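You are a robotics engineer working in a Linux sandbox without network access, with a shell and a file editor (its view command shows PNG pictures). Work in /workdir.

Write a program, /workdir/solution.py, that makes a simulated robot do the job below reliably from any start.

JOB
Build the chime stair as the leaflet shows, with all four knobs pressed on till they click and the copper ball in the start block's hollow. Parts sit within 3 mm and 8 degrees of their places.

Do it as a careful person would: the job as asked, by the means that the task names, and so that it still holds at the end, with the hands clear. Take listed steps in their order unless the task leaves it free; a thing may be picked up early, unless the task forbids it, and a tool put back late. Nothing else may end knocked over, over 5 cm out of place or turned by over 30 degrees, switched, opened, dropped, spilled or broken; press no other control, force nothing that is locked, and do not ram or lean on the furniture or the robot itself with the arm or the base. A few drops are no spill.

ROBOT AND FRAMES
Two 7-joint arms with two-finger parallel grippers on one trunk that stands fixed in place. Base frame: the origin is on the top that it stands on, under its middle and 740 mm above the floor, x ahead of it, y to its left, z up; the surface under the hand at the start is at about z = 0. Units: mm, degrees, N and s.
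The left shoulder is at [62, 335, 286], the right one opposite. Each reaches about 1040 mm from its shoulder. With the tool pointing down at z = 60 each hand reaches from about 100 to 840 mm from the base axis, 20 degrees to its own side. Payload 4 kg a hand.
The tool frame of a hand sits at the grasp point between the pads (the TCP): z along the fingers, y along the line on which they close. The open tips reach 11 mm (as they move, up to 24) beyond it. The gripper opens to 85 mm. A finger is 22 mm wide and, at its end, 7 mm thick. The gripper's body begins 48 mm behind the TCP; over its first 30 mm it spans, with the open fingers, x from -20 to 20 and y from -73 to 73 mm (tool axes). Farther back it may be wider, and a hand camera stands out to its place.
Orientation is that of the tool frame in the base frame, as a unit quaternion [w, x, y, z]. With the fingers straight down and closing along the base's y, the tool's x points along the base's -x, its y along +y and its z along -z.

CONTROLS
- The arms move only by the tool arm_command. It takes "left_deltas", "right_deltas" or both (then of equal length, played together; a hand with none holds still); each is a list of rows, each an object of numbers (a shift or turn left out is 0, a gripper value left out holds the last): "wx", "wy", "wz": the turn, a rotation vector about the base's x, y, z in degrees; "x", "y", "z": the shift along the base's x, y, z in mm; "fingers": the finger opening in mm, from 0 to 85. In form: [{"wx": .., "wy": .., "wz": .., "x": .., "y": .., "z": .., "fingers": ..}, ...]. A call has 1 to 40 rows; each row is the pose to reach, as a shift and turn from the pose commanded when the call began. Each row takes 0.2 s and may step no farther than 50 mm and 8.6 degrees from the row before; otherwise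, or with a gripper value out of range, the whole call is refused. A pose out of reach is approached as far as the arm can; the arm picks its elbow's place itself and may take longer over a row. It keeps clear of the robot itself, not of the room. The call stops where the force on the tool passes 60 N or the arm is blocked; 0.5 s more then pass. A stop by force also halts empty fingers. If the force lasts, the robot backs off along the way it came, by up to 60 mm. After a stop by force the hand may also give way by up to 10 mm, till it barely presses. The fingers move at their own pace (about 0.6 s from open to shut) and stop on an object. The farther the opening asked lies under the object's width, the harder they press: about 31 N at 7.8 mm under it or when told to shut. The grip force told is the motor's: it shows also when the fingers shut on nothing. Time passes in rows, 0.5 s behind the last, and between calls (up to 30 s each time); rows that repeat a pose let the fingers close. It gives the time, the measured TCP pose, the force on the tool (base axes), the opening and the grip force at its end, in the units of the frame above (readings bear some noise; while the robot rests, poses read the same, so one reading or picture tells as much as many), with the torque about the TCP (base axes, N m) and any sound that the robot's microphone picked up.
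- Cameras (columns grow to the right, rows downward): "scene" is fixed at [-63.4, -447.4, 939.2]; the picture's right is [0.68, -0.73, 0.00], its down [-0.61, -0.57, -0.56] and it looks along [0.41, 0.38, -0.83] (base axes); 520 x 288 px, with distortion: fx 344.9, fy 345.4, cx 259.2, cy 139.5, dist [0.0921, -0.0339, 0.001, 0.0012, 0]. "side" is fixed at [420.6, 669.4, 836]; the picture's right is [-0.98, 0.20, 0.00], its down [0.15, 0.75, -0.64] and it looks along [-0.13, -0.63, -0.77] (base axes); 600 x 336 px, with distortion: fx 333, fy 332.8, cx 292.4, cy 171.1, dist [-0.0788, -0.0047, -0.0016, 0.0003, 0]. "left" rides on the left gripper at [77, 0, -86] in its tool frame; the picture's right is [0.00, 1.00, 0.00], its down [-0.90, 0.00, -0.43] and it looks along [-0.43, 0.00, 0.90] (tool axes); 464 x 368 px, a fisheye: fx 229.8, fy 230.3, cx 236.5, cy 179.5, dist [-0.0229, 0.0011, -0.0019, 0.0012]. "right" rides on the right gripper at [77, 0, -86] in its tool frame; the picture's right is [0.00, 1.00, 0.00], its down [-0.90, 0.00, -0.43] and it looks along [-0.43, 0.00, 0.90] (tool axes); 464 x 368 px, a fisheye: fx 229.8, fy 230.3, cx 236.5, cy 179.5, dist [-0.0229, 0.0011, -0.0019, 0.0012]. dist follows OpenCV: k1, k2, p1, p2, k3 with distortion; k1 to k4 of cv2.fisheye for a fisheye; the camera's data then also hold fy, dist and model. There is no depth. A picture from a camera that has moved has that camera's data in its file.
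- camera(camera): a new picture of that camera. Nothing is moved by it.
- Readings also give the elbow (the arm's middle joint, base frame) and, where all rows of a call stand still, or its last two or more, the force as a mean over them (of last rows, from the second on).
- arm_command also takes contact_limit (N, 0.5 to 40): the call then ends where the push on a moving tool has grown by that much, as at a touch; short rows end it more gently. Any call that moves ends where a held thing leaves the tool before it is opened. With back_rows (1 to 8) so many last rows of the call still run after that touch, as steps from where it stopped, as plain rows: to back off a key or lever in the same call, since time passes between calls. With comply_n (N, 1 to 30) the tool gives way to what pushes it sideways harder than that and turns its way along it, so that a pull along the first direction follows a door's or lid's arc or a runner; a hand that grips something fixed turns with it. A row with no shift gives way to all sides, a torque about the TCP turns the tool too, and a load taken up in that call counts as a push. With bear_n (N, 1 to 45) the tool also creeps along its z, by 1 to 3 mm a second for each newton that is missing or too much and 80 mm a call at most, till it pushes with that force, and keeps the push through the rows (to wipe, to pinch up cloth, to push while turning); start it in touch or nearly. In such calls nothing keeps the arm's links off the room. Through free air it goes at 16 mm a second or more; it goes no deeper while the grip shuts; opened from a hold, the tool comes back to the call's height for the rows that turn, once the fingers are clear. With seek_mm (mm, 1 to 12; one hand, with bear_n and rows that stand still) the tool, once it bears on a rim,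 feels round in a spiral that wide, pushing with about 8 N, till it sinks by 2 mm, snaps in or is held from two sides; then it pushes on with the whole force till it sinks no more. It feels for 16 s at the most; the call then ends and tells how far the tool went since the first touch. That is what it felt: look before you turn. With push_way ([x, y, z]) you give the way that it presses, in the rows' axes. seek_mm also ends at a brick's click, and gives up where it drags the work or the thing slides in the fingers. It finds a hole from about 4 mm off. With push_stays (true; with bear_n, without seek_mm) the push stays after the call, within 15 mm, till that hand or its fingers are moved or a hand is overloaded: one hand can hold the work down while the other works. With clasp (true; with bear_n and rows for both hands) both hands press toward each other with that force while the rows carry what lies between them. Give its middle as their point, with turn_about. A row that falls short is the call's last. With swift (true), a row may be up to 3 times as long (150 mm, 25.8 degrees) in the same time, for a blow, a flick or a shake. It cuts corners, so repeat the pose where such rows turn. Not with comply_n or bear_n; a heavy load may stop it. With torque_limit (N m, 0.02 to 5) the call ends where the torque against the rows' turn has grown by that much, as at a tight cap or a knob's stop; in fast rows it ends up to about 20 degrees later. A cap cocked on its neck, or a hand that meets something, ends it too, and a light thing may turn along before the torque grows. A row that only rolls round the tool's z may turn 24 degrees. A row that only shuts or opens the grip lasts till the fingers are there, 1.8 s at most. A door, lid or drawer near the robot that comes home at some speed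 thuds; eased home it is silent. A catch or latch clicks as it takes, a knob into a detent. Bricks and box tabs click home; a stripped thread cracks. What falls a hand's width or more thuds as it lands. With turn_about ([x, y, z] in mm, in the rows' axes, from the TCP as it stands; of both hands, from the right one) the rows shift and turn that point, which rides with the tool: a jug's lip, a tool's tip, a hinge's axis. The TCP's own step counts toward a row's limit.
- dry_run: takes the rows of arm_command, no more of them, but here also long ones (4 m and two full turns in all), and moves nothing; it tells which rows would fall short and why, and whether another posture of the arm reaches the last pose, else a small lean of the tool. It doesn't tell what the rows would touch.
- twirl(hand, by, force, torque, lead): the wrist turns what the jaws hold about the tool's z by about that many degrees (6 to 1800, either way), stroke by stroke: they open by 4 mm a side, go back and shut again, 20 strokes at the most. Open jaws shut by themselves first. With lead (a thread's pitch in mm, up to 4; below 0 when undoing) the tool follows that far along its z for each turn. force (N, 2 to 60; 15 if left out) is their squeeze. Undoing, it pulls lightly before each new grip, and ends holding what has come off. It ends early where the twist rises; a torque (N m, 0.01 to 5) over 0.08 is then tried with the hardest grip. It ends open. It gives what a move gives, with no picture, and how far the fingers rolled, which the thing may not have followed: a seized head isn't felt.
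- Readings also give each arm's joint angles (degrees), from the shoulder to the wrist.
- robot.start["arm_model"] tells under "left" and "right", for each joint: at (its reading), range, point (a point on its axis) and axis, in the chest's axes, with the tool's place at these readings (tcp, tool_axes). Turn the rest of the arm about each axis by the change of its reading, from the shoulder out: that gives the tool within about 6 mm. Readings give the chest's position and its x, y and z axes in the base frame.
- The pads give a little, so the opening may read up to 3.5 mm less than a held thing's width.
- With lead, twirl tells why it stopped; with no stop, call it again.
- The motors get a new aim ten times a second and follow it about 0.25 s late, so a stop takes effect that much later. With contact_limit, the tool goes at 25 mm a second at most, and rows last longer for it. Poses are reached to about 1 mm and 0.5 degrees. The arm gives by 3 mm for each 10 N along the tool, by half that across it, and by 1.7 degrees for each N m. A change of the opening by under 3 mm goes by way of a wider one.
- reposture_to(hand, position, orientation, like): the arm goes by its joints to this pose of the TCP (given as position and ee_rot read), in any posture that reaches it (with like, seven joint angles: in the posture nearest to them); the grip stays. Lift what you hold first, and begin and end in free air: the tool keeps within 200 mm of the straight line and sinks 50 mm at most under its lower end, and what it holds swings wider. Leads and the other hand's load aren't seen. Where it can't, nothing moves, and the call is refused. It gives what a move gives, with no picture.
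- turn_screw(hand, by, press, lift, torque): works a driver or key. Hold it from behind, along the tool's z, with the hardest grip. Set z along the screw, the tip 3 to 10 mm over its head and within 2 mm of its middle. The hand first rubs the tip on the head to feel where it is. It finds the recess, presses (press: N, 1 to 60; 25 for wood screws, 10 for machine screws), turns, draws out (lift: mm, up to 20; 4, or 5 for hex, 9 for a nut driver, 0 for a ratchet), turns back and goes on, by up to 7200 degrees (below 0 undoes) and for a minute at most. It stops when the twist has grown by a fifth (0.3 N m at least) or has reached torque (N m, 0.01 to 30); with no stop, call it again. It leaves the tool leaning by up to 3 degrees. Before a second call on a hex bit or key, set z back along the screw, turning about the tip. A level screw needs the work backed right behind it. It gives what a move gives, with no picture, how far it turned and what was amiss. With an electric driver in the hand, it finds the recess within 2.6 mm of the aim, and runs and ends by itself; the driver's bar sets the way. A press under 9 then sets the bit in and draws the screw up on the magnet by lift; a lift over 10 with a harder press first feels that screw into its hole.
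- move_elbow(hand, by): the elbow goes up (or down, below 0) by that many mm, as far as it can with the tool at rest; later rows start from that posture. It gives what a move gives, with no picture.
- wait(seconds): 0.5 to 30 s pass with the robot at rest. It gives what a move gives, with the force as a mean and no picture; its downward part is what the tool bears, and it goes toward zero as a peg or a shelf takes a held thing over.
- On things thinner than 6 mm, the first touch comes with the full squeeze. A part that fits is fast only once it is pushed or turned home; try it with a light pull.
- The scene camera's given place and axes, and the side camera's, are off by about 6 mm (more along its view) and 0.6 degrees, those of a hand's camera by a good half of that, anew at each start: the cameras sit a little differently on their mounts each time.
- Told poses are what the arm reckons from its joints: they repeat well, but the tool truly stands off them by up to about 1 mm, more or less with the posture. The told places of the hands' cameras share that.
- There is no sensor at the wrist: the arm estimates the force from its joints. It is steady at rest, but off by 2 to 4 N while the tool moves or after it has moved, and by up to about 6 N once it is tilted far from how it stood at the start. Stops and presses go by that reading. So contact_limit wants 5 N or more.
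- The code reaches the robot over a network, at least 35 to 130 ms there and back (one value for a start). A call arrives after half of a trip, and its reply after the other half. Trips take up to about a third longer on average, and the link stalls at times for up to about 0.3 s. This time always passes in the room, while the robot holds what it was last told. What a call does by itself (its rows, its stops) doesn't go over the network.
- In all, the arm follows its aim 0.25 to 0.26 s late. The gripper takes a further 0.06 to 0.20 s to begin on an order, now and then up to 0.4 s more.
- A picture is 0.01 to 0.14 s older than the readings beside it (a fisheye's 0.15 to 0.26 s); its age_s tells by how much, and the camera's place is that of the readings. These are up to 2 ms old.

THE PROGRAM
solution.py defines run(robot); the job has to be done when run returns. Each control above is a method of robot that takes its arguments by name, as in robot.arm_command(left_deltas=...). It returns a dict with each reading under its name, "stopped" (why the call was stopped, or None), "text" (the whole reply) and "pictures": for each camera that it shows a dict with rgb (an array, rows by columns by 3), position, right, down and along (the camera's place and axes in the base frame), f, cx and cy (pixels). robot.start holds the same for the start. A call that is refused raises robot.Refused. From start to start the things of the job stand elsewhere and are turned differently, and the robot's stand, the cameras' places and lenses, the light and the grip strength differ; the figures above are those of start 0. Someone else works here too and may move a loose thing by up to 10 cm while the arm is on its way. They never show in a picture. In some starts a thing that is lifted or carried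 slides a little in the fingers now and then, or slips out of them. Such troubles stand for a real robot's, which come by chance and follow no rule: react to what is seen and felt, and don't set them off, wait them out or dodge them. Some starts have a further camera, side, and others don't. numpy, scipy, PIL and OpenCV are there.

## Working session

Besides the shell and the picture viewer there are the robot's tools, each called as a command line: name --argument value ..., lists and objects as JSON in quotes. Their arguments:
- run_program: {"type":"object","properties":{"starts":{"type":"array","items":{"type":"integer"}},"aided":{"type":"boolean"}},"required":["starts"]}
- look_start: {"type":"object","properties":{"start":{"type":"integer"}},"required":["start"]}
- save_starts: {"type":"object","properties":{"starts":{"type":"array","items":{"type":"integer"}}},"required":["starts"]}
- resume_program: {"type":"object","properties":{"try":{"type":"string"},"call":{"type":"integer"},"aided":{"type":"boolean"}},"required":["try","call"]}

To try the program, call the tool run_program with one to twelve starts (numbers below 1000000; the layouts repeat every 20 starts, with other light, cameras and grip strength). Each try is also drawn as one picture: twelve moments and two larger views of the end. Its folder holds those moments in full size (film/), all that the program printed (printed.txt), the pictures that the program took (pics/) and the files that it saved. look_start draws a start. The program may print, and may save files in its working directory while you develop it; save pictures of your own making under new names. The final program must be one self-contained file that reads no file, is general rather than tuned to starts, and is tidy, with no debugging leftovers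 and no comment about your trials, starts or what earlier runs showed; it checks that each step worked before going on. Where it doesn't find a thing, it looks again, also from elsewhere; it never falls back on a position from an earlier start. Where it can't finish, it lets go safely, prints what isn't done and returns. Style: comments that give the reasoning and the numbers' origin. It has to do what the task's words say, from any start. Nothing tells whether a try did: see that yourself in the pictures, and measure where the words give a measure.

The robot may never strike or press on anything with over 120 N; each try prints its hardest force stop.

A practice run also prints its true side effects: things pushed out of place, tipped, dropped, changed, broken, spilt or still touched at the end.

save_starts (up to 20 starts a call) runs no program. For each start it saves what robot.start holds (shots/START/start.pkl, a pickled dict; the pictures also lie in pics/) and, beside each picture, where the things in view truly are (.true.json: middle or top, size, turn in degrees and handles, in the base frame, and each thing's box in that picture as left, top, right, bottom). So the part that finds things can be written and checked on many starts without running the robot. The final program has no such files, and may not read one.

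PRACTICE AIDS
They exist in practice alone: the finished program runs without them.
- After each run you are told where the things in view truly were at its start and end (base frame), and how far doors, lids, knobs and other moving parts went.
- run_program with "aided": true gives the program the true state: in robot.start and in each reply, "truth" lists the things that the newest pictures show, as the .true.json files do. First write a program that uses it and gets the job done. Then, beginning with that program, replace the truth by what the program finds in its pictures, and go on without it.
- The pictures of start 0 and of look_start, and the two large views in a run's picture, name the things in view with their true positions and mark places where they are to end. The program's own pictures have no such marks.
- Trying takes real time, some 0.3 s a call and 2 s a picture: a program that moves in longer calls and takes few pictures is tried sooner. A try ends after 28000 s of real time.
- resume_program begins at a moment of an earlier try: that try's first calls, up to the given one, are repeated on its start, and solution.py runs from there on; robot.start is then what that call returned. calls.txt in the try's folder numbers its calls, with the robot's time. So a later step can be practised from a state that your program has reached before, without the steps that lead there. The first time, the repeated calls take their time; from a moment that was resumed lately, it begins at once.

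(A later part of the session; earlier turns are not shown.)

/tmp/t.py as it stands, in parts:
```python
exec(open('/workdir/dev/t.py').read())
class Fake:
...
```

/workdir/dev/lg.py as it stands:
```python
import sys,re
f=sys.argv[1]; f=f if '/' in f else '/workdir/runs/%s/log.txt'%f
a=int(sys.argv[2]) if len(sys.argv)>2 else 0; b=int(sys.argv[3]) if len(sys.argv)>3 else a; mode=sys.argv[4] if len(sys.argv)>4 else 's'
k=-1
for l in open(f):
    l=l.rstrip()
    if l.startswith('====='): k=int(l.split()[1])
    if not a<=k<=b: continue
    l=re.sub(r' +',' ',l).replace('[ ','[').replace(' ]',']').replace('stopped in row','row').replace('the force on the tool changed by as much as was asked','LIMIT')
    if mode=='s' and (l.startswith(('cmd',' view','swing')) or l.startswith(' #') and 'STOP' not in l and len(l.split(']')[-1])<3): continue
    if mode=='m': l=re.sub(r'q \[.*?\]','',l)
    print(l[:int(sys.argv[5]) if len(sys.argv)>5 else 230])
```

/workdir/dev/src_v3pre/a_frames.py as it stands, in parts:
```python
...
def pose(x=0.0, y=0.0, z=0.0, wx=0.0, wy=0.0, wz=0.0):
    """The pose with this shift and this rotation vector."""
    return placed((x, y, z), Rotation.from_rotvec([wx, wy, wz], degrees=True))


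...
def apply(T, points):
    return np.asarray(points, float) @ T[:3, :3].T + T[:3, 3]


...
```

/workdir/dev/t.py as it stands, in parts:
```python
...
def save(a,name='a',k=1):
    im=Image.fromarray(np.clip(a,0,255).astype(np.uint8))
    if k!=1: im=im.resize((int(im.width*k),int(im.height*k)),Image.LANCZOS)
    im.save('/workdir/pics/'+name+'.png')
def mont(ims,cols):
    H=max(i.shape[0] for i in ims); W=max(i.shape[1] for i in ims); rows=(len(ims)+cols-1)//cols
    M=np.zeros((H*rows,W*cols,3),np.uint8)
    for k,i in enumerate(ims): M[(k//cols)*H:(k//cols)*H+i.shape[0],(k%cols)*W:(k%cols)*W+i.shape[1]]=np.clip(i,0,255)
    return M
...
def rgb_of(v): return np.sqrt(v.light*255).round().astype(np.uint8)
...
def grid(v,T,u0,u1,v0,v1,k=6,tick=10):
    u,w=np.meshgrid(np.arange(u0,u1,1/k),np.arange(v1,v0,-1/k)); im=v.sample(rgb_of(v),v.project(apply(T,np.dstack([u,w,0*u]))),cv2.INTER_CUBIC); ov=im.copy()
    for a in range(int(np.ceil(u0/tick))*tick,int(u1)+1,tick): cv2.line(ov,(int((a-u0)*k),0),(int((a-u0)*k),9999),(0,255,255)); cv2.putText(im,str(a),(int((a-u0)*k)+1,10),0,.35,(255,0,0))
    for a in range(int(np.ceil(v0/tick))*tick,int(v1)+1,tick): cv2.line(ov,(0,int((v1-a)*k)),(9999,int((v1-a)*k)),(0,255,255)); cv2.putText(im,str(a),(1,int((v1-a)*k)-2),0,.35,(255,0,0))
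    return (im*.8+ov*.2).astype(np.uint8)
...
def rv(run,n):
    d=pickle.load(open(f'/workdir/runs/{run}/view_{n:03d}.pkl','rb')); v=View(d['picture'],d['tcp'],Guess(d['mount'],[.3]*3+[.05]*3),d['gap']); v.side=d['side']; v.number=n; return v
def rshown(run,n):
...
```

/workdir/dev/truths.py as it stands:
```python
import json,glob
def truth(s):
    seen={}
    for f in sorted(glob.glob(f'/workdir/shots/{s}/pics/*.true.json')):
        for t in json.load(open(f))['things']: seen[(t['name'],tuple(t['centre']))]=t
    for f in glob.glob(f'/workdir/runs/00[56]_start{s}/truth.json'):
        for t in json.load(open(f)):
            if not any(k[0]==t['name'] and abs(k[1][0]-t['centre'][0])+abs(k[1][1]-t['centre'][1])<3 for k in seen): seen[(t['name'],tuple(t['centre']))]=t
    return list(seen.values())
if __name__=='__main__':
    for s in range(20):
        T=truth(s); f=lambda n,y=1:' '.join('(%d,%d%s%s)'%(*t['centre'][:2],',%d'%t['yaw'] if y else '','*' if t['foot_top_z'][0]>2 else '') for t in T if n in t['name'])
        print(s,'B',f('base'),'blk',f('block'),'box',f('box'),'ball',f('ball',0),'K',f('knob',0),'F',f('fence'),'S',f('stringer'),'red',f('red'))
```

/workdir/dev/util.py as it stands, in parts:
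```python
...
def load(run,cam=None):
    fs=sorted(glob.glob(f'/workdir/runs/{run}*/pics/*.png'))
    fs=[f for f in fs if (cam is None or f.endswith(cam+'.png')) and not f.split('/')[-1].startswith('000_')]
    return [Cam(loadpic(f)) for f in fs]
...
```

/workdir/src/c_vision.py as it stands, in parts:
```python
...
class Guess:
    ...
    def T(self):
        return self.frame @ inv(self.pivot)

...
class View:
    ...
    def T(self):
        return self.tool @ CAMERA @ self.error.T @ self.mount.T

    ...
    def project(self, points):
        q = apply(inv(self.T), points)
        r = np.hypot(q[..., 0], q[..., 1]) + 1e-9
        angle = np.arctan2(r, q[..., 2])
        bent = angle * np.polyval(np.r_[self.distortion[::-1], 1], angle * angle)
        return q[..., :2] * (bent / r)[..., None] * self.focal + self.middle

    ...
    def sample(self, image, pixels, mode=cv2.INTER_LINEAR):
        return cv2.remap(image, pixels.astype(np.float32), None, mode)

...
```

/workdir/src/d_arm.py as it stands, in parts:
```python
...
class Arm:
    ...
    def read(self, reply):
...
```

```bash
cd /workdir; python3 dev/lg.py 013_start43 2 2 s 170 | grep -v "^route" | head -75
```

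```text
===== 2 purple bar call 189 t 421.4
plan purple bar left 4.3 [-0. 4.44 19.08 119.27 119.27 -15.7] (90, -15, 7) None
sight purple bar 0.84 [0.04 0.13 -0.09 -0.01 0. 0.04] [277.77 323.91 12.88 -0.01 0. -85.15]
sight purple bar 0.87 [0.05 -0.61 -0.4 -0.03 0. -0.11] [277.16 323.81 12.48 -0.03 0.03 -85.25]
DROP 2 [593.87 318.97 90.15 31.02 -66.38 51.94]
TROUBLE purple bar dropped on purpose
glimpses [((0.87), array([541., 259., 1.])), ((0.85), array([543., 262., 8.])), ((0.81), array([542., 259., -0.])), ((0.77), array([540., 259., 6.])), ((0.73), array([547
locate purple bar 0.81 [542.92 260.6 3.72] 0 (4, 4, 0.5, 0.15, 0.15, 4)
flips [((0.8), (-0.11), 0), ((0.8), (-0.04), 180), ((0.8), (-0.04), 180), ((0.8), (-0.14), 0)]
plan purple bar left 21.6 [0. -44.01 -20.25 -0.03 0.03 90.] 1 meeting [460. 2.5 210. 29.59 -110.39 110.42] None
locate purple bar 0.89 [543.04 260.39 3.43] 0 (4, 4, 0.5, 0.15, 0.15, 4)
flips [((0.85), (-0.33), 0), ((0.85), (-0.0), 180), ((0.85), (-0.04), 180), ((0.85), (-0.15), 0)]
sight purple bar 1.0 [0. 0.4 0.6 -0. 0. 0.01] [543.01 260.41 6.39 -171.38 -54.92 -0.]
locate purple bar 0.98 [543.14 260.37 2.61] 0 (4, 4, 0.5, 0.15, 0.15, 4)
flips [((0.93), (-0.55), 0), ((0.93), (-0.0), 180), ((0.93), (-0.04), 180), ((0.93), (-0.34), 0)]
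sight purple bar 1.0 [0.08 0.12 1.24 -0.06 0.01 -0.05] [543.14 260.37 5.15 171.37 55. 0.05]
 #235 t517/733 l [515.7 294.4 29.] F [0.4 2.4 0.5] gap 13.9 q [4 42 0 104 0 34 50] STOP row 2 (left hand): the held thing left the tool; the commanded pose is now the
TROUBLE purple bar the grip missed
plan purple bar left 17.8 [-0. 0.01 -20.25 0.02 0.02 -90.] 41 [414.18 259.18 9. 0. 180. 0.]
locate purple bar 0.69 [543.01 260.48 2.05] 180 (4, 4, 0.5, 0.15, 0.15, 4)
flips [((0.66), (-0.0), 180), ((0.66), (-0.49), 0), ((0.66), (-0.41), 0), ((0.66), (-0.04), 180)]
sight purple bar 1.0 [-0.03 -0.2 0.87 0.01 -0. -0.05] [543. 260.51 4.28 171.36 55.07 0.04]
locate purple bar 0.7 [535.64 255.51 1.86] 0 (4, 4, 0.5, 0.15, 0.15, 4)
flips [((0.65), (-0.65), 0), ((0.65), (-0.0), 180), ((0.65), (-0.04), 180), ((0.65), (-0.27), 0)]
sight purple bar 1.0 [-8.92 -0.12 0.17 0.02 -0. -0.67] [535.68 255.41 4.11 -171.03 -56.08 -0.02]
TROUBLE purple bar it lies otherwise than it seemed
plan purple bar left 20.9 [-0. -0. -20.25 -0.01 -0.01 -90.] 41 [414.18 259.18 9. 0. 180. 0.]
locate purple bar 0.97 [535.59 255.64 2.11] 0 (4, 4, 0.5, 0.15, 0.15, 4)
flips [((0.92), (-0.34), 0), ((0.92), (-0.04), 180), ((0.92), (-0.0), 180), ((0.92), (-0.45), 0)]
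sight purple bar 1.0 [0.05 -0.14 -0.28 0.07 -0. 0.01] [535.64 255.56 4.39 -170.97 -56.03 0.01]
locate purple bar 0.97 [535.67 255.47 1.8] 0 (4, 4, 0.5, 0.15, 0.15, 4)
flips [((0.92), (-0.49), 0), ((0.92), (-0.04), 180), ((0.92), (-0.0), 180), ((0.92), (-0.52), 0)]
sight purple bar 1.0 [-0.04 0.26 0.39 0. -0.02 0.06] [535.76 255.33 4.01 -171.01 -55.94 0.04]
 #260 t585/793 l [414.4 259.1 36.7] F [-0.1 1.2 -0.4] gap 22.1 q [10 34 -1 122 0 24 79] STOP row 12 (left hand): LIMIT; the
plan purple bar left 8.5 [-0. -44. -20.25 -0. 0. -90.] 9 meeting [460. 2.5 210. 52.38 -90.73 90.73] None
locate purple bar 0.84 [424.12 260.88 6.46] 0 (4, 4, 0.5, 0.15, 0.15, 4)
flips [((0.78), (-0.09), 0), ((0.78), (-0.0), 180), ((0.78), (-0.04), 180), ((0.78), (-0.14), 0)]
sight purple bar 1.0 [-9.71 1.52 0.06 0.01 0.01 -4.51] [424.11 260.98 8.94 7.08 -179.85 0.02]
TROUBLE purple bar it lies otherwise than it seemed
plan purple bar left 8.7 [-0. -44.01 -20.25 -0.01 -0.01 -90.] 9 meeting [460. 2.5 210. 29.58 -110.4 110.41] None
locate purple bar 0.82 [424.23 260.69 6.47] 0 (4, 4, 0.5, 0.15, 0.15, 4)
flips [((0.77), (-0.16), 0), ((0.77), (-0.0), 180), ((0.77), (-0.04), 180), ((0.77), (-0.23), 0)]
sight purple bar 1.0 [-0.11 -0.12 0.08 -0.02 0.01 -0.1] [424.23 260.87 8.86 7.24 -179.84 -0.01]
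locate purple bar 0.78 [423.95 261.26 6.8] 0 (4, 4, 0.5, 0.15, 0.15, 4)
flips [((0.73), (-0.31), 0), ((0.73), (-0.0), 180), ((0.73), (-0.04), 180), ((0.73), (-0.39), 0)]
sight purple bar 1.0 [0.26 0.33 -0.66 0.01 -0. 0.02] [423.94 261.18 9.52 7.22 -179.84 0.]
 #281 t623/834 l [470.5 131.8 145.1] F [-0.8 3.2 -1.6] gap 13.9 q [-1 51 1 84 -42 84 94] STOP stopped (left hand): the held thing left the tool; the commanded pose is now
TROUBLE purple bar it slipped out of the fingers
glimpses [((0.82), array([444., 61., 16.])), ((0.75), array([442., 42., 17.])), ((0.74), array([448., 74., 53.])), ((0.72), array([450., 98., 51.])), ((0.72), array([447.
locate purple bar 0.88 [444.63 64.46 16.08] 99 (10, 10, 10, 6, 6, 6)
flips [((0.77), (-0.03), 99), ((0.77), (-0.02), 81), ((0.77), (-0.04), 81), ((0.77), (-0.03), 99)]
locate purple bar 0.84 [444.61 66.91 10.66] 84 (10, 10, 10, 6, 6, 6)
flips [((0.77), (0.15), 81), ((0.77), (-0.03), 99), ((0.77), (-0.03), 99), ((0.77), (0.08), 81)]
plan purple bar left 9.4 [21.29 43.86 2.5 69.11 -69.55 -69.55] 31 meeting [460.45 181.71 88.23 27.72 -40.15 76.94] None
locate purple bar 0.95 [444.23 67.01 11.41] 81 (4, 4, 0.5, 0.15, 0.15, 4)
flips [((0.92), (0.17), 81), ((0.92), (-0.04), 99), ((0.92), (-0.04), 99), ((0.92), (0.08), 81)]
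sight purple bar 1.0 [-0.23 -0.21 -0.17 -0.22 0.02 0.04] [446.7 66.73 10.99 -5. -81.33 -5.09]
locate purple bar 0.88 [444.19 66.91 11.4] 82 (4, 4, 0.5, 0.15, 0.15, 4)
flips [((0.85), (0.16), 82), ((0.85), (-0.04), 98), ((0.85), (-0.04), 98), ((0.85), (0.08), 82)]
sight purple bar 1.0 [0.03 -0.12 0.03 -0.32 -0.22 0.11] [446.66 66.61 11.03 -5.36 -81.53 -5.22]
TROUBLE purple bar the robot refused a move (-3.0 is not a number from 0 to 85)
plan purple bar left 14.4 [21.29 43.78 2.5 69. -69.72 -69.72] 31 meeting [460.44 181.71 88.23 27.82 -40.06 77.07] None
locate purple bar 0.89 [444.35 66.54 11.48] 82 (4, 4, 0.5, 0.15, 0.15, 4)
flips [((0.86), (-0.0), 82), ((0.86), (-0.04), 98), ((0.86), (-0.04), 98), ((0.86), (-0.04), 82)]
sight purple bar 1.0 [0.22 -0.34 -0.17 -0.16 -0.26 0.01] [446.82 66.25 11.22 -5.51 -81.79 -5.31]
locate purple bar 0.84 [444.38 62.44 15.22] 83 (10, 10, 10, 6, 6, 6)
flips [((0.78), (-0.0), 83), ((0.78), (-0.04), 97), ((0.78), (-0.04), 97), ((0.78), (-0.04), 83)]
sight purple bar 1.0 [4.44 -4.04 0.02 0.44 -0.94 -2.22] [446.94 62.21 15.66 -3.61 -82.87 -6.79]
TROUBLE purple bar the robot refused a move (-3.0 is not a number from 0 to 85)
plan purple bar right 9.1 [17.16 49.13 2.5 -60.59 -81.36 81.36] 22 meeting [460.41 178.23 88.28 -19.42 -50.85 -105.09] None
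locate purple bar 0.87 [444.5 61.39 17.29] 97 (10, 10, 10, 6, 6, 6)
flips [((0.85), (-0.04), 97), ((0.85), (-0.0), 83), ((0.85), (-0.04), 83), ((0.85), (-0.04), 97)]
sight purple bar 1.0 [0.11 -1.16 -0.02 0.06 -0.56 -2.72] [446.83 61.05 15.74 -1.63 -83.54 -8.96]
locate purple bar 0.79 [444.5 61.26 15.99] 83 (4, 4, 0.5, 0.15, 0.15, 4)
flips [((0.75), (-0.0), 83), ((0.75), (-0.04), 97), ((0.75), (-0.04), 97), ((0.75), (-0.04), 83)]
```

```bash
cd /workdir; python3 dev/lg.py 013_start43 2 2 m 200 | grep -n "" | sed -n '/#229/,/#238/p;/#252/,/#262/p;/#272/,/#281/p' | grep -v "flips\|locate\|view"
```

```text
90: #229 t509/725 l [517.2 296.4 46.] F [1.3 0.2 -0.2] gap 35.3 
91:cmd 8 [0.32 -0.24 -20.61 0.17 0.1 0.26] None {'contact_limit': 10}
92: #230 t512/727 l [518.6 296.3 26.7] F [1.3 1.3 1.7] gap 35.3 
93:cmd 2 [-0.76 -0.1 -0.92 0. 0. 0.] None {}
94: #231 t512/728 l [518.7 296.4 26.7] F [1.5 1.2 3.8] gap 35.3 
95:cmd 2 [-0.83 -0.17 -0.92 0. 0. 0.] None {}
96: #232 t514/729 l [518.5 296.3 26.8] F [2.8 2. 5.] gap 34.6 
97:cmd 2 [-0.69 -0.1 -0.99 0. 0. 0.] None {}
98: #233 t515/730 l [518.5 296.4 26.7] F [2.3 1.9 6.6] gap 34.6 
99:cmd 2 [-0.69 -0.17 -0.92 0. 0. 0.] None {}
100: #234 t516/731 l [517.2 295.4 26.5] F [2.3 1.8 8.7] gap 35.3 
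101:cmd 2 [0. 0. 0. 0. 0. 0.] 14 {}
102: #235 t517/733 l [515.7 294.4 29.] F [0.4 2.4 0.5] gap 13.9  STOP row 2 (left hand): the held thing left the tool; the commanded pose is now the
103:cmd 2 [0. 0. 0. 0. 0. 0.] 35 {}
104: #236 t519/734 l [516.5 294.4 29.] F [1.1 1.6 -1.5] gap 34.6 
105:TROUBLE purple bar the grip missed
106:plan purple bar left 17.8 [-0. 0.01 -20.25 0.02 0.02 -90.] 41 [414.18 259.18 9. 0. 180. 0.]
107:route 11059 [[516, 294, 163], [543, 260, 163]]
108:cmd 7 [0. 0. 134.06 0. 0. 0.] None {}
109: #237 t523/740 l [516.2 294.2 163.5] F [0.2 0.9 -0.5] gap 34.6 
110:swing [543. 260. 163.] 126 [8. 32. 0. 91. 0. 57. -134.]
111: #238 t533/745 l [543. 261. 162.6] F [0.1 1.1 -1.5] gap 34.6 
146: #252 t562/773 l [535.6 255.5 24.7] F [0.9 0.6 -1.3] gap 34.6 
147:cmd 2 [0. 0. 0. 0. 0. 0.] 14 {}
148: #253 t564/775 l [535.6 255.4 24.8] F [1.1 0.5 -0.9] gap 22.1 
149:cmd 5 [0. 0. 16. 0. 0. 0.] None {}
150: #254 t566/776 l [535.9 255.4 40.4] F [0.5 2.3 -2.3] gap 22.1 
151:route 17622 [[536, 255, 97], [478, 255, 97], [414, 259, 57]]
152:cmd 4 [0. 0. 56.68 0. 0. 0.] None {}
153: #255 t567/778 l [535.8 255.5 97.6] F [0.8 1.3 -1.6] gap 22.1 
154:swing [478. 255. 97.] 18 [10. 31. 0. 108. 0. 41. -29.]
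155: #256 t573/782 l [478.6 255. 96.7] F [-0.3 1.3 -1.1] gap 22.1 
156:swing [414. 259. 57.] -90 [11. 31. 0. 122. 0. 27. 79.]
157: #257 t580/788 l [414.8 258.5 57.] F [0.3 1.7 -1.4] gap 22.1 
158:cmd 4 [-0.62 0.32 -11.21 -0.23 0.08 0.] None {'contact_limit': 10}
159: #258 t581/789 l [413.3 259.1 45.3] F [-0.3 0.8 -1.5] gap 22.1 
160:cmd 2 [0.61 -0.2 0.34 0. 0. 0.] None {}
161: #259 t582/790 l [413.9 258.7 45.6] F [-0.9 1. -1.4] gap 22.1 
162:cmd 16 [0.28 0.12 -17.81 0.25 -0.08 -0.] None {'contact_limit': 7}
163: #260 t585/793 l [414.4 259.1 36.7] F [-0.1 1.2 -0.4] gap 22.1  STOP row 12 (left hand): LIMIT; the
164:cmd 2 [0. 0. 0. 0. 0. 0.] 32.1 {}
165: #261 t586/794 l [414.8 259.3 36.6] F [0. 1.1 -0.6] gap 32.0 
166:cmd 6 [-0. 0. 55. 0. 0. 0.] None {}
167: #262 t588/796 l [414.2 259.1 92.3] F [0.2 0.8 -0.7] gap 32.0 
193: #272 t607/820 l [427.7 217. 52.6] F [0. 1.2 -1.1] gap 34.6 
197:sight purple bar 1.0 [0.26 0.33 -0.66 0.01 -0. 0.02] [423.94 261.18 9.52 7.22 -179.84 0.]
198:cmd 2 [-0.22 0.32 -1.82 0.02 0.12 0.02] None {}
199: #274 t610/824 l [427. 217.1 51.2] F [-0.5 1.5 -1.4] gap 34.6 
200:cmd 9 [0.48 0.22 -21.42 -0.22 -0.4 0.14] None {'contact_limit': 10}
201: #275 t612/825 l [427.9 217.3 29.8] F [0.3 1.5 -0.6] gap 34.6 
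202:cmd 2 [0. 0. 0. 0. 0. 0.] 14 {}
203: #276 t614/827 l [428. 217.2 29.9] F [0.4 1.4 -0.4] gap 22.1 
204:cmd 5 [0. 0. 16. 0. 0. 0.] None {}
205: #277 t616/828 l [428. 217.3 45.2] F [0.1 2. -2.8] gap 22.1 
206:route 63593 [[428, 217, 62], [445, 203, 109], [489, 170, 121], [451, 64, 216], [482, 23, 248]]
207:cmd 2 [0. 0. 16.82 0. 0. 0.] None {}
208: #278 t617/829 l [427.8 217.2 62.4] F [0.6 0.7 -1.8] gap 22.1 
209:swing [445. 203. 109.] -74 [8. 38. 0. 97. -15. 63. 76.]
210: #279 t619/832 l [445.2 203.2 108.2] F [-0.9 2.4 -1.9] gap 22.1 
211:swing [489. 170. 121.] -64 [-1. 52. 0. 79. -33. 83. 88.]
212: #280 t621/833 l [489.3 171.1 120.2] F [-1.1 2.5 -1.7] gap 22.1 
213:swing [451. 64. 216.] -43 [-1. 48. 0. 95. -61. 88. 107.]
214: #281 t623/834 l [470.5 131.8 145.1] F [-0.8 3.2 -1.6] gap 13.9  STOP stopped (left hand): the held thing left the tool; the commanded pose is now the measured stopped (left hand): the held thing left
```

```bash
cd /workdir; for a in "013_start40 2 2" "013_start44 3 3" "013_start45 3 3"; do echo == $a; python3 dev/lg.py $a m 150 | grep "^flips\|^locate\|^sight\|^plan\|DROP\|TROUB\|view" | tr '\n' '~' | sed 's/~ view/ v/g' | tr '~' '\n' | head -24; done; python3 - <<'EOF'
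import pickle,glob
for r in ('013_start40','013_start44','013_start45'):
    fs=sorted(glob.glob(f'/workdir/runs/{r}/view_*.pkl'))
    last={}
    for f in fs:
        d=pickle.load(open(f,'rb'))
        for t in d['truth'] or []:
            if 'purple' in t['name'] or 'blue' in t['name'] or 'base' in t['name']:
                s=(tuple(t['centre']),t['yaw'],t.get('tilt'))
                if last.get(t['name'])!=s and not (t['centre'][2]>100): print(r,f[-7:-4],t['name'][:8],s)
                last[t['name']]=s
EOF
```

```text
== 013_start40 2 2
plan purple bar left 4.0 [-0. 4.44 19.08 119.27 119.27 -15.7] (90, -15, 7) None v 31
sight purple bar 0.85 [1.21 0.62 -0.13 0. 0. -0.09] [289.4 324.22 13.22 0.01 -0.01 -91.31] v 32
sight purple bar 0.9 [0.06 -0.86 -0.23 -0.04 0. -0.14] [288.54 324.18 12.99 -0.02 0.02 -91.45]
DROP 2 [594.2 329.27 81.55 -47.43 43.92 81.52]
TROUBLE purple bar dropped on purpose v 33 v 34
locate purple bar 0.82 [594.71 333.54 3.92] 1 (4, 4, 0.5, 0.15, 0.15, 4)
flips [((0.79), (0.1), 1), ((0.79), (-0.04), 179), ((0.79), (-0.04), 179), ((0.79), (-0.07), 1)]
plan purple bar left 8.8 [0. 0. 25.25 127.28 -127.28 -0.] (-90, 0, -1.2) None v 35
locate purple bar 0.84 [594.63 334.26 4.7] 1 (4, 4, 0.5, 0.15, 0.15, 4)
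flips [((0.81), (0.27), 1), ((0.81), (-0.04), 179), ((0.81), (-0.04), 179), ((0.81), (-0.14), 1)]
sight purple bar 1.0 [0.63 0.04 0.66 -0.06 0.02 0.4] [594.55 334.29 2.46 1.12 0.47 92.72] v 36
locate purple bar 0.8 [594.83 334.31 3.52] 0 (4, 4, 0.5, 0.15, 0.15, 4)
flips [((0.76), (-0.42), 0), ((0.76), (-0.04), 180), ((0.76), (-0.04), 180), ((0.76), (0.84), 0)]
sight purple bar 1.0 [0. -0.43 -1.06 0.71 1.62 179.95] [594.96 334.32 1.39 0.02 -0.04 -87.32]
TROUBLE purple bar it lies otherwise than it seemed
plan purple bar left 8.5 [-0. 0. 25.25 127.28 127.28 0.] (90, 0, -1.2) None v 37
locate purple bar 0.99 [594.01 334.29 2.37] 0 (4, 4, 0.5, 0.15, 0.15, 4)
flips [((0.94), (-0.35), 0), ((0.94), (-0.04), 180), ((0.94), (-0.04), 180), ((0.94), (0.8), 0)]
sight purple bar 1.0 [-0.01 -1.03 -1.65 -0.06 0.02 0.02] [593.93 334.29 -0.25 -0.01 0.02 -87.3] v 38
locate purple bar 0.94 [593.86 334.16 2.31] 0 (4, 4, 0.5, 0.15, 0.15, 4)
flips [((0.89), (-1.23), 0), ((0.89), (-0.04), 180), ((0.89), (-0.04), 180), ((0.89), (1.96), 0)]
sight purple bar 1.0 [0.13 -0.17 -0.07 -0.03 0. -0.] [593.78 334.15 -0.32 -0.03 0.04 -87.3] v 39 v 40 v 41
== 013_start44 3 3
plan blue bar left 0.5 [-0. 0. 17.05 127.28 127.28 0.] (90, 0, 7) None v 53
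sight blue bar 0.91 [0.11 -0.05 -0.14 0. 0. 0.01] [290.56 148.53 12.86 -0. 0. -83.13] v 54
sight blue bar 0.84 [0.19 -0.58 -0.38 0. -0. 0.01] [290.01 148.26 12.48 -0. -0. -83.12]
DROP 3 [598.23 318.89 73.49 35.69 -59.49 52.73]
TROUBLE blue bar dropped on purpose v 55 v 56
locate blue bar 0.98 [605.89 330.49 2.88] 0 (4, 4, 0.5, 0.15, 0.15, 4)
flips [((0.93), (-0.15), 0), ((0.93), (-0.04), 180), ((0.93), (-0.04), 180), ((0.93), (-0.11), 0)]
plan blue bar left 7.9 [0. -44.01 -20.25 -0.02 0.02 90.] 1 meeting [460. 2.5 210. -0. -127.27 127.29] None v 57
locate blue bar 0.99 [605.9 330.6 2.99] 0 (4, 4, 0.5, 0.15, 0.15, 4)
flips [((0.94), (0.03), 0), ((0.94), (-0.04), 180), ((0.94), (-0.0), 180), ((0.94), (-0.45), 0)]
sight blue bar 1.0 [0.08 -0.02 4.89 -0.12 179.99 0.05] [605.88 330.62 0.74 -0.04 0.06 -114.9]
TROUBLE blue bar it lies otherwise than it seemed
plan blue bar left 8.6 [-0. 0. 25.25 127.28 127.28 0.] (90, 0, -1.2) None v 58
locate blue bar 0.99 [606.03 330.63 2.95] 0 (4, 4, 0.5, 0.15, 0.15, 4)
flips [((0.95), (-0.47), 0), ((0.95), (-0.04), 180), ((0.95), (-0.04), 180), ((0.95), (0.03), 0)]
sight blue bar 1.0 [-0.08 0.16 -0.11 0.02 -0. -0.03] [606.06 330.62 0.63 -0.03 0.03 -114.93] v 59
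locate blue bar 0.99 [605.72 330.92 2.56] 0 (4, 4, 0.5, 0.15, 0.15, 4)
flips [((0.94), (-0.4), 0), ((0.94), (-0.04), 180), ((0.94), (-0.04), 180), ((0.94), (-0.48), 0)]
sight blue bar 1.0 [-0.13 -0.42 4.47 0.08 -179.99 0.02] [605.74 330.92 5.1 -151.68 -96.85 0.03]
TROUBLE blue bar it lies otherwise than it seemed
plan blue bar left 11.3 [-0. 43.98 -20.25 -0.04 -0.04 -90.] 25 meeting [460. 2.5 210. 29.59 -110.38 110.43] None v 60
locate blue bar 0.99 [605.93 330.84 2.84] 0 (4, 4, 0.5, 0.15, 0.15, 4)
flips [((0.94), (-0.29), 0), ((0.94), (-0.0), 180), ((0.94), (-0.04), 180), ((0.94), (-0.7), 0)]
sight blue bar 1.0 [0.01 0.21 -0.38 -0.05 -0. -0.05] [605.93 330.83 5.48 151.67 96.93 0.] v 61
== 013_start45 3 3
plan blue bar right 1.1 [-0. 0. 17.05 127.28 127.28 0.] (90, 0, 7) None v 33
sight blue bar 0.91 [0.55 0.8 -0.19 -0. 0. -0.05] [236.81 189.55 13.26 -0.02 0.03 -89.29] v 34
sight blue bar 0.85 [-0.01 -0.25 -0.4 -0.02 -0. -0.05] [236.56 189.55 12.86 -0.04 0.04 -89.34]
DROP 3 [418.48 -551.72 100.67 -57.65 57.71 75.7]
TROUBLE blue bar dropped on purpose v 35 v 36
locate blue bar 0.97 [417.45 -565.7 2.88] 0 (4, 4, 0.5, 0.15, 0.15, 4)
flips [((0.92), (-0.11), 0), ((0.92), (-0.04), 180), ((0.92), (-0.04), 180), ((0.92), (-0.15), 0)]
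plan blue bar right 8.1 [0. 43.98 -20.25 -0.03 0.03 90.] 17 meeting [300. 87.5 150. -52.37 -90.74 -90.71] None v 37
locate blue bar 0.98 [417.45 -565.73 2.84] 0 (4, 4, 0.5, 0.15, 0.15, 4)
flips [((0.93), (-0.2), 0), ((0.93), (-0.04), 180), ((0.93), (-0.0), 180), ((0.93), (-0.26), 0)]
sight blue bar 1.0 [-0.02 0.06 0.19 -0.01 0. 0.03] [417.46 -565.73 5.46 -128.53 -125.95 -0.] v 38
locate blue bar 0.95 [417.47 -565.79 2.64] 0 (4, 4, 0.5, 0.15, 0.15, 4)
flips [((0.9), (-0.63), 0), ((0.9), (-0.0), 180), ((0.9), (-0.04), 180), ((0.9), (-0.1), 0)]
sight blue bar 1.0 [-0.06 0.03 0.28 0.02 -0.03 -0.01] [417.48 -565.79 5.18 -128.52 -125.97 0.05] v 39 v 40 v 41 v 42 v 43
013_start40 001 chime st ((325.0, -7.0, 11.0), -85.0, 0)
013_start40 001 blue chi ((287.0, 224.0, 16.0), -91.0, 0)
013_start40 001 purple c ((289.0, 324.0, 16.0), -91.0, 0)
013_start40 033 purple c ((594.0, 334.0, 3.0), 93.0, 0)
013_start40 039 purple c ((330.0, -73.0, 83.0), 95.0, 0)
013_start40 040 purple c ((332.0, -74.0, 63.0), 95.0, 1)
013_start40 041 purple c ((330.0, -75.0, 45.0), 95.0, 0)
013_start40 044 blue chi ((533.0, 238.0, 9.0), -71.0, 6)
013_start44 001 chime st ((320.0, -105.0, 11.0), -90.0, 0)
013_start44 001 blue chi ((291.0, 148.0, 16.0), -83.0, 0)
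013_start44 001 purple c ((279.0, 247.0, 16.0), -83.0, 0)
013_start44 044 purple c ((601.0, 320.0, 3.0), 5.0, 0)
013_start44 048 purple c ((320.0, -173.0, 82.0), -90.0, 0)
013_start44 049 purple c ((322.0, -173.0, 63.0), -90.0, 1)
013_start44 050 purple c ((323.0, -173.0, 55.0), -91.0, 0)
013_start44 052 purple c ((321.0, -172.0, 45.0), -90.0, 0)
013_start44 055 blue chi ((606.0, 331.0, 3.0), -115.0, 180)
013_start44 064 blue chi ((322.0, -145.0, 90.0), 90.0, 1)
013_start44 065 blue chi ((320.0, -146.0, 70.0), 90.0, 1)
013_start44 066 blue chi ((321.0, -146.0, 53.0), 90.0, 0)
013_start45 001 chime st ((270.0, -55.0, 11.0), -90.0, 0)
013_start45 001 blue chi ((237.0, 189.0, 16.0), -89.0, 0)
013_start45 001 purple c ((235.0, 289.0, 16.0), -89.0, 0)
013_start45 023 purple c ((305.0, 281.0, 11.0), -73.0, 5)
013_start45 030 purple c ((269.0, -121.0, 82.0), -90.0, 3)
013_start45 031 purple c ((270.0, -123.0, 61.0), -90.0, 3)
013_start45 032 purple c ((271.0, -122.0, 45.0), -90.0, 0)
013_start45 035 blue chi ((418.0, -566.0, 3.0), -91.0, 180)
013_start45 041 blue chi ((270.0, -94.0, 89.0), 90.0, 0)
013_start45 042 blue chi ((271.0, -95.0, 70.0), 90.0, 1)
013_start45 043 blue chi ((271.0, -95.0, 53.0), 90.0, 0)
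```

```bash
cd /workdir; cat > dev/t_mark.py <<'EOF'
exec(open('/workdir/dev/t.py').read())
ims=[]
for run,ns in (('013_start40',[31,32,35,36,37,38]),('013_start44',[53,54,57,59,62,63]),('013_start45',[21,22,25,26,27,28])):
  for n in ns:
    try: P,O=rshown(run,n)
    except Exception: ims.append(np.zeros((180,180,3))); continue
    v=rv(run,n); T=P[-1][1]
    if T[2,2]<0: T=T@pose(z=5,wy=180)
    u,w=np.meshgrid(np.arange(-15,15,1/6),np.arange(15,-15,-1/6)); im=v.sample(rgb_of(v),v.project(apply(T,np.dstack([u,w,0*u+5]))),cv2.INTER_CUBIC).copy()
    cv2.circle(im,(90,90),50,(255,255,255)); cv2.putText(im,str(n),(4,16),0,.6,(255,255,0),2); ims.append(im)
save(mont(ims,6))
EOF
python3 dev/t_mark.py
```

```text
(no output)
```

View /workdir/pics/a.png

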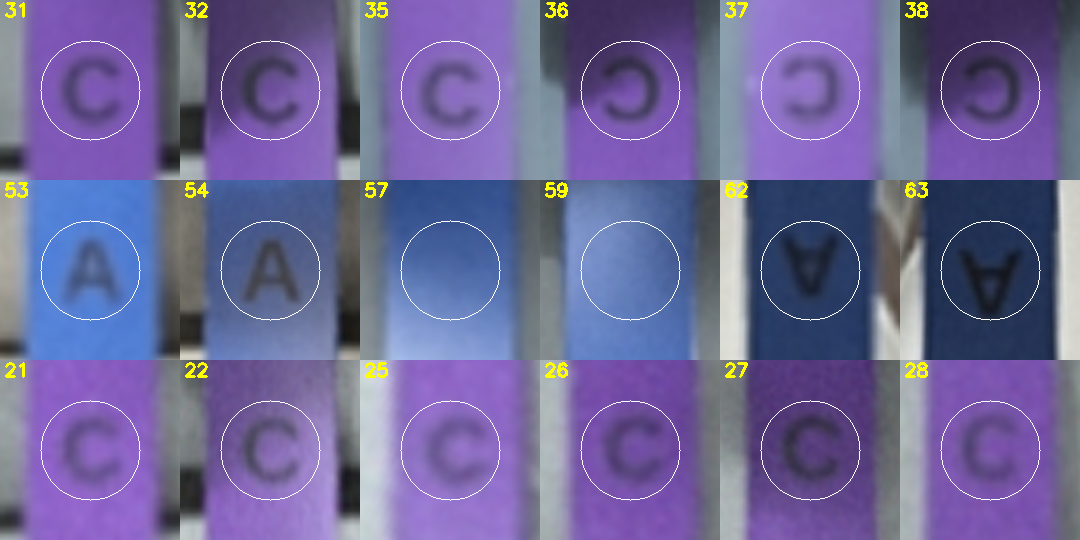

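```bash
cd /workdir; cat > /tmp/c.py <<'EOF'
exec(open('/workdir/dev/t.py').read())
run='013_start43'; st=pickle.load(open(f'/workdir/runs/{run}/state_02.pkl','rb')); T=st['trays'][0][1]
ims=[]
for n in (31,33,39,41):
    v=rv(run,n); ims.append(grid(v,T@pose(z=4),-150,150,20,160,k=2.4,tick=20))
save(mont(ims,2))
EOF
python3 /tmp/c.py
```

```text
(no output)
```

View /workdir/pics/a.png

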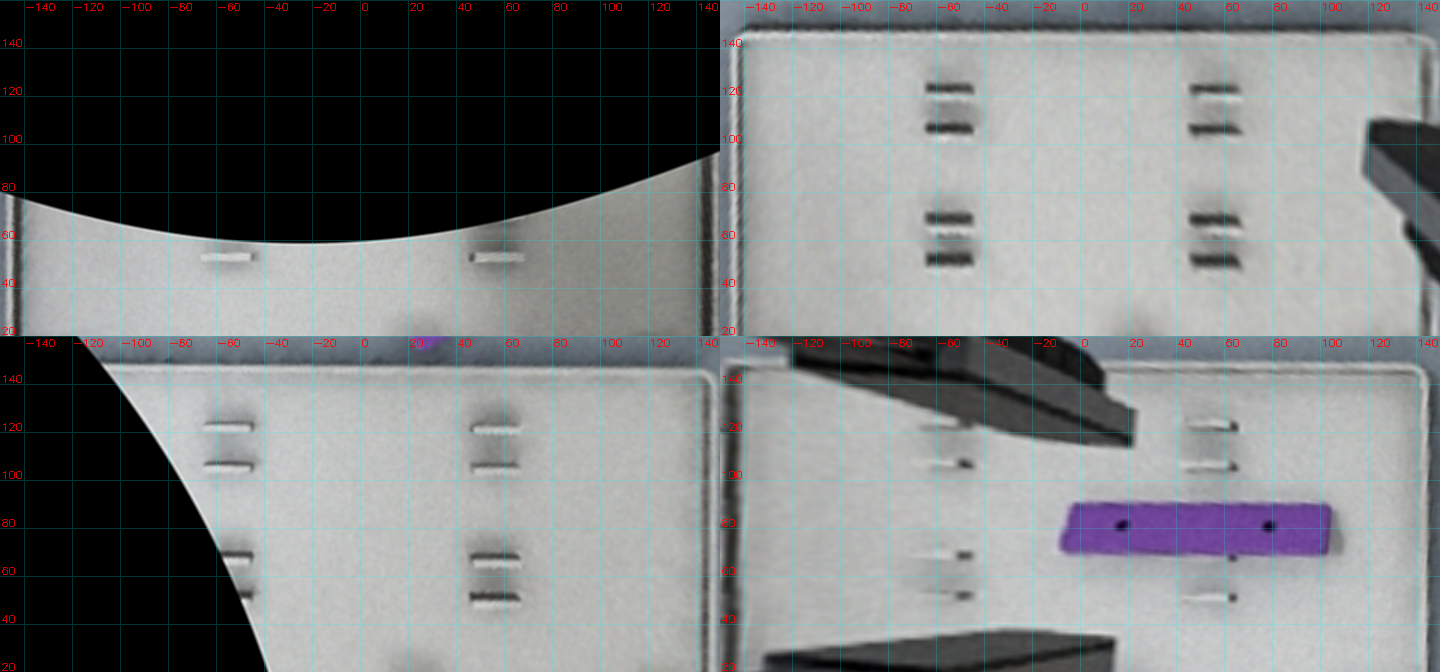

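```bash
cd /workdir; cat > /tmp/c.py <<'EOF'
exec(open('/workdir/dev/t.py').read())
ims=[]
for run,n in (('013_start43',33),('013_start43',10),('013_start44',10),('013_start40',10)):
    st=pickle.load(open(f'/workdir/runs/{run}/state_02.pkl','rb')); T=st['trays'][0][1]
    v=rv(run,n); ims.append(grid(v,T@pose(z=10),-160,160,-160,160,k=1.8,tick=20))
save(mont(ims,2))
EOF
python3 /tmp/c.py
```

```text
(no output)
```

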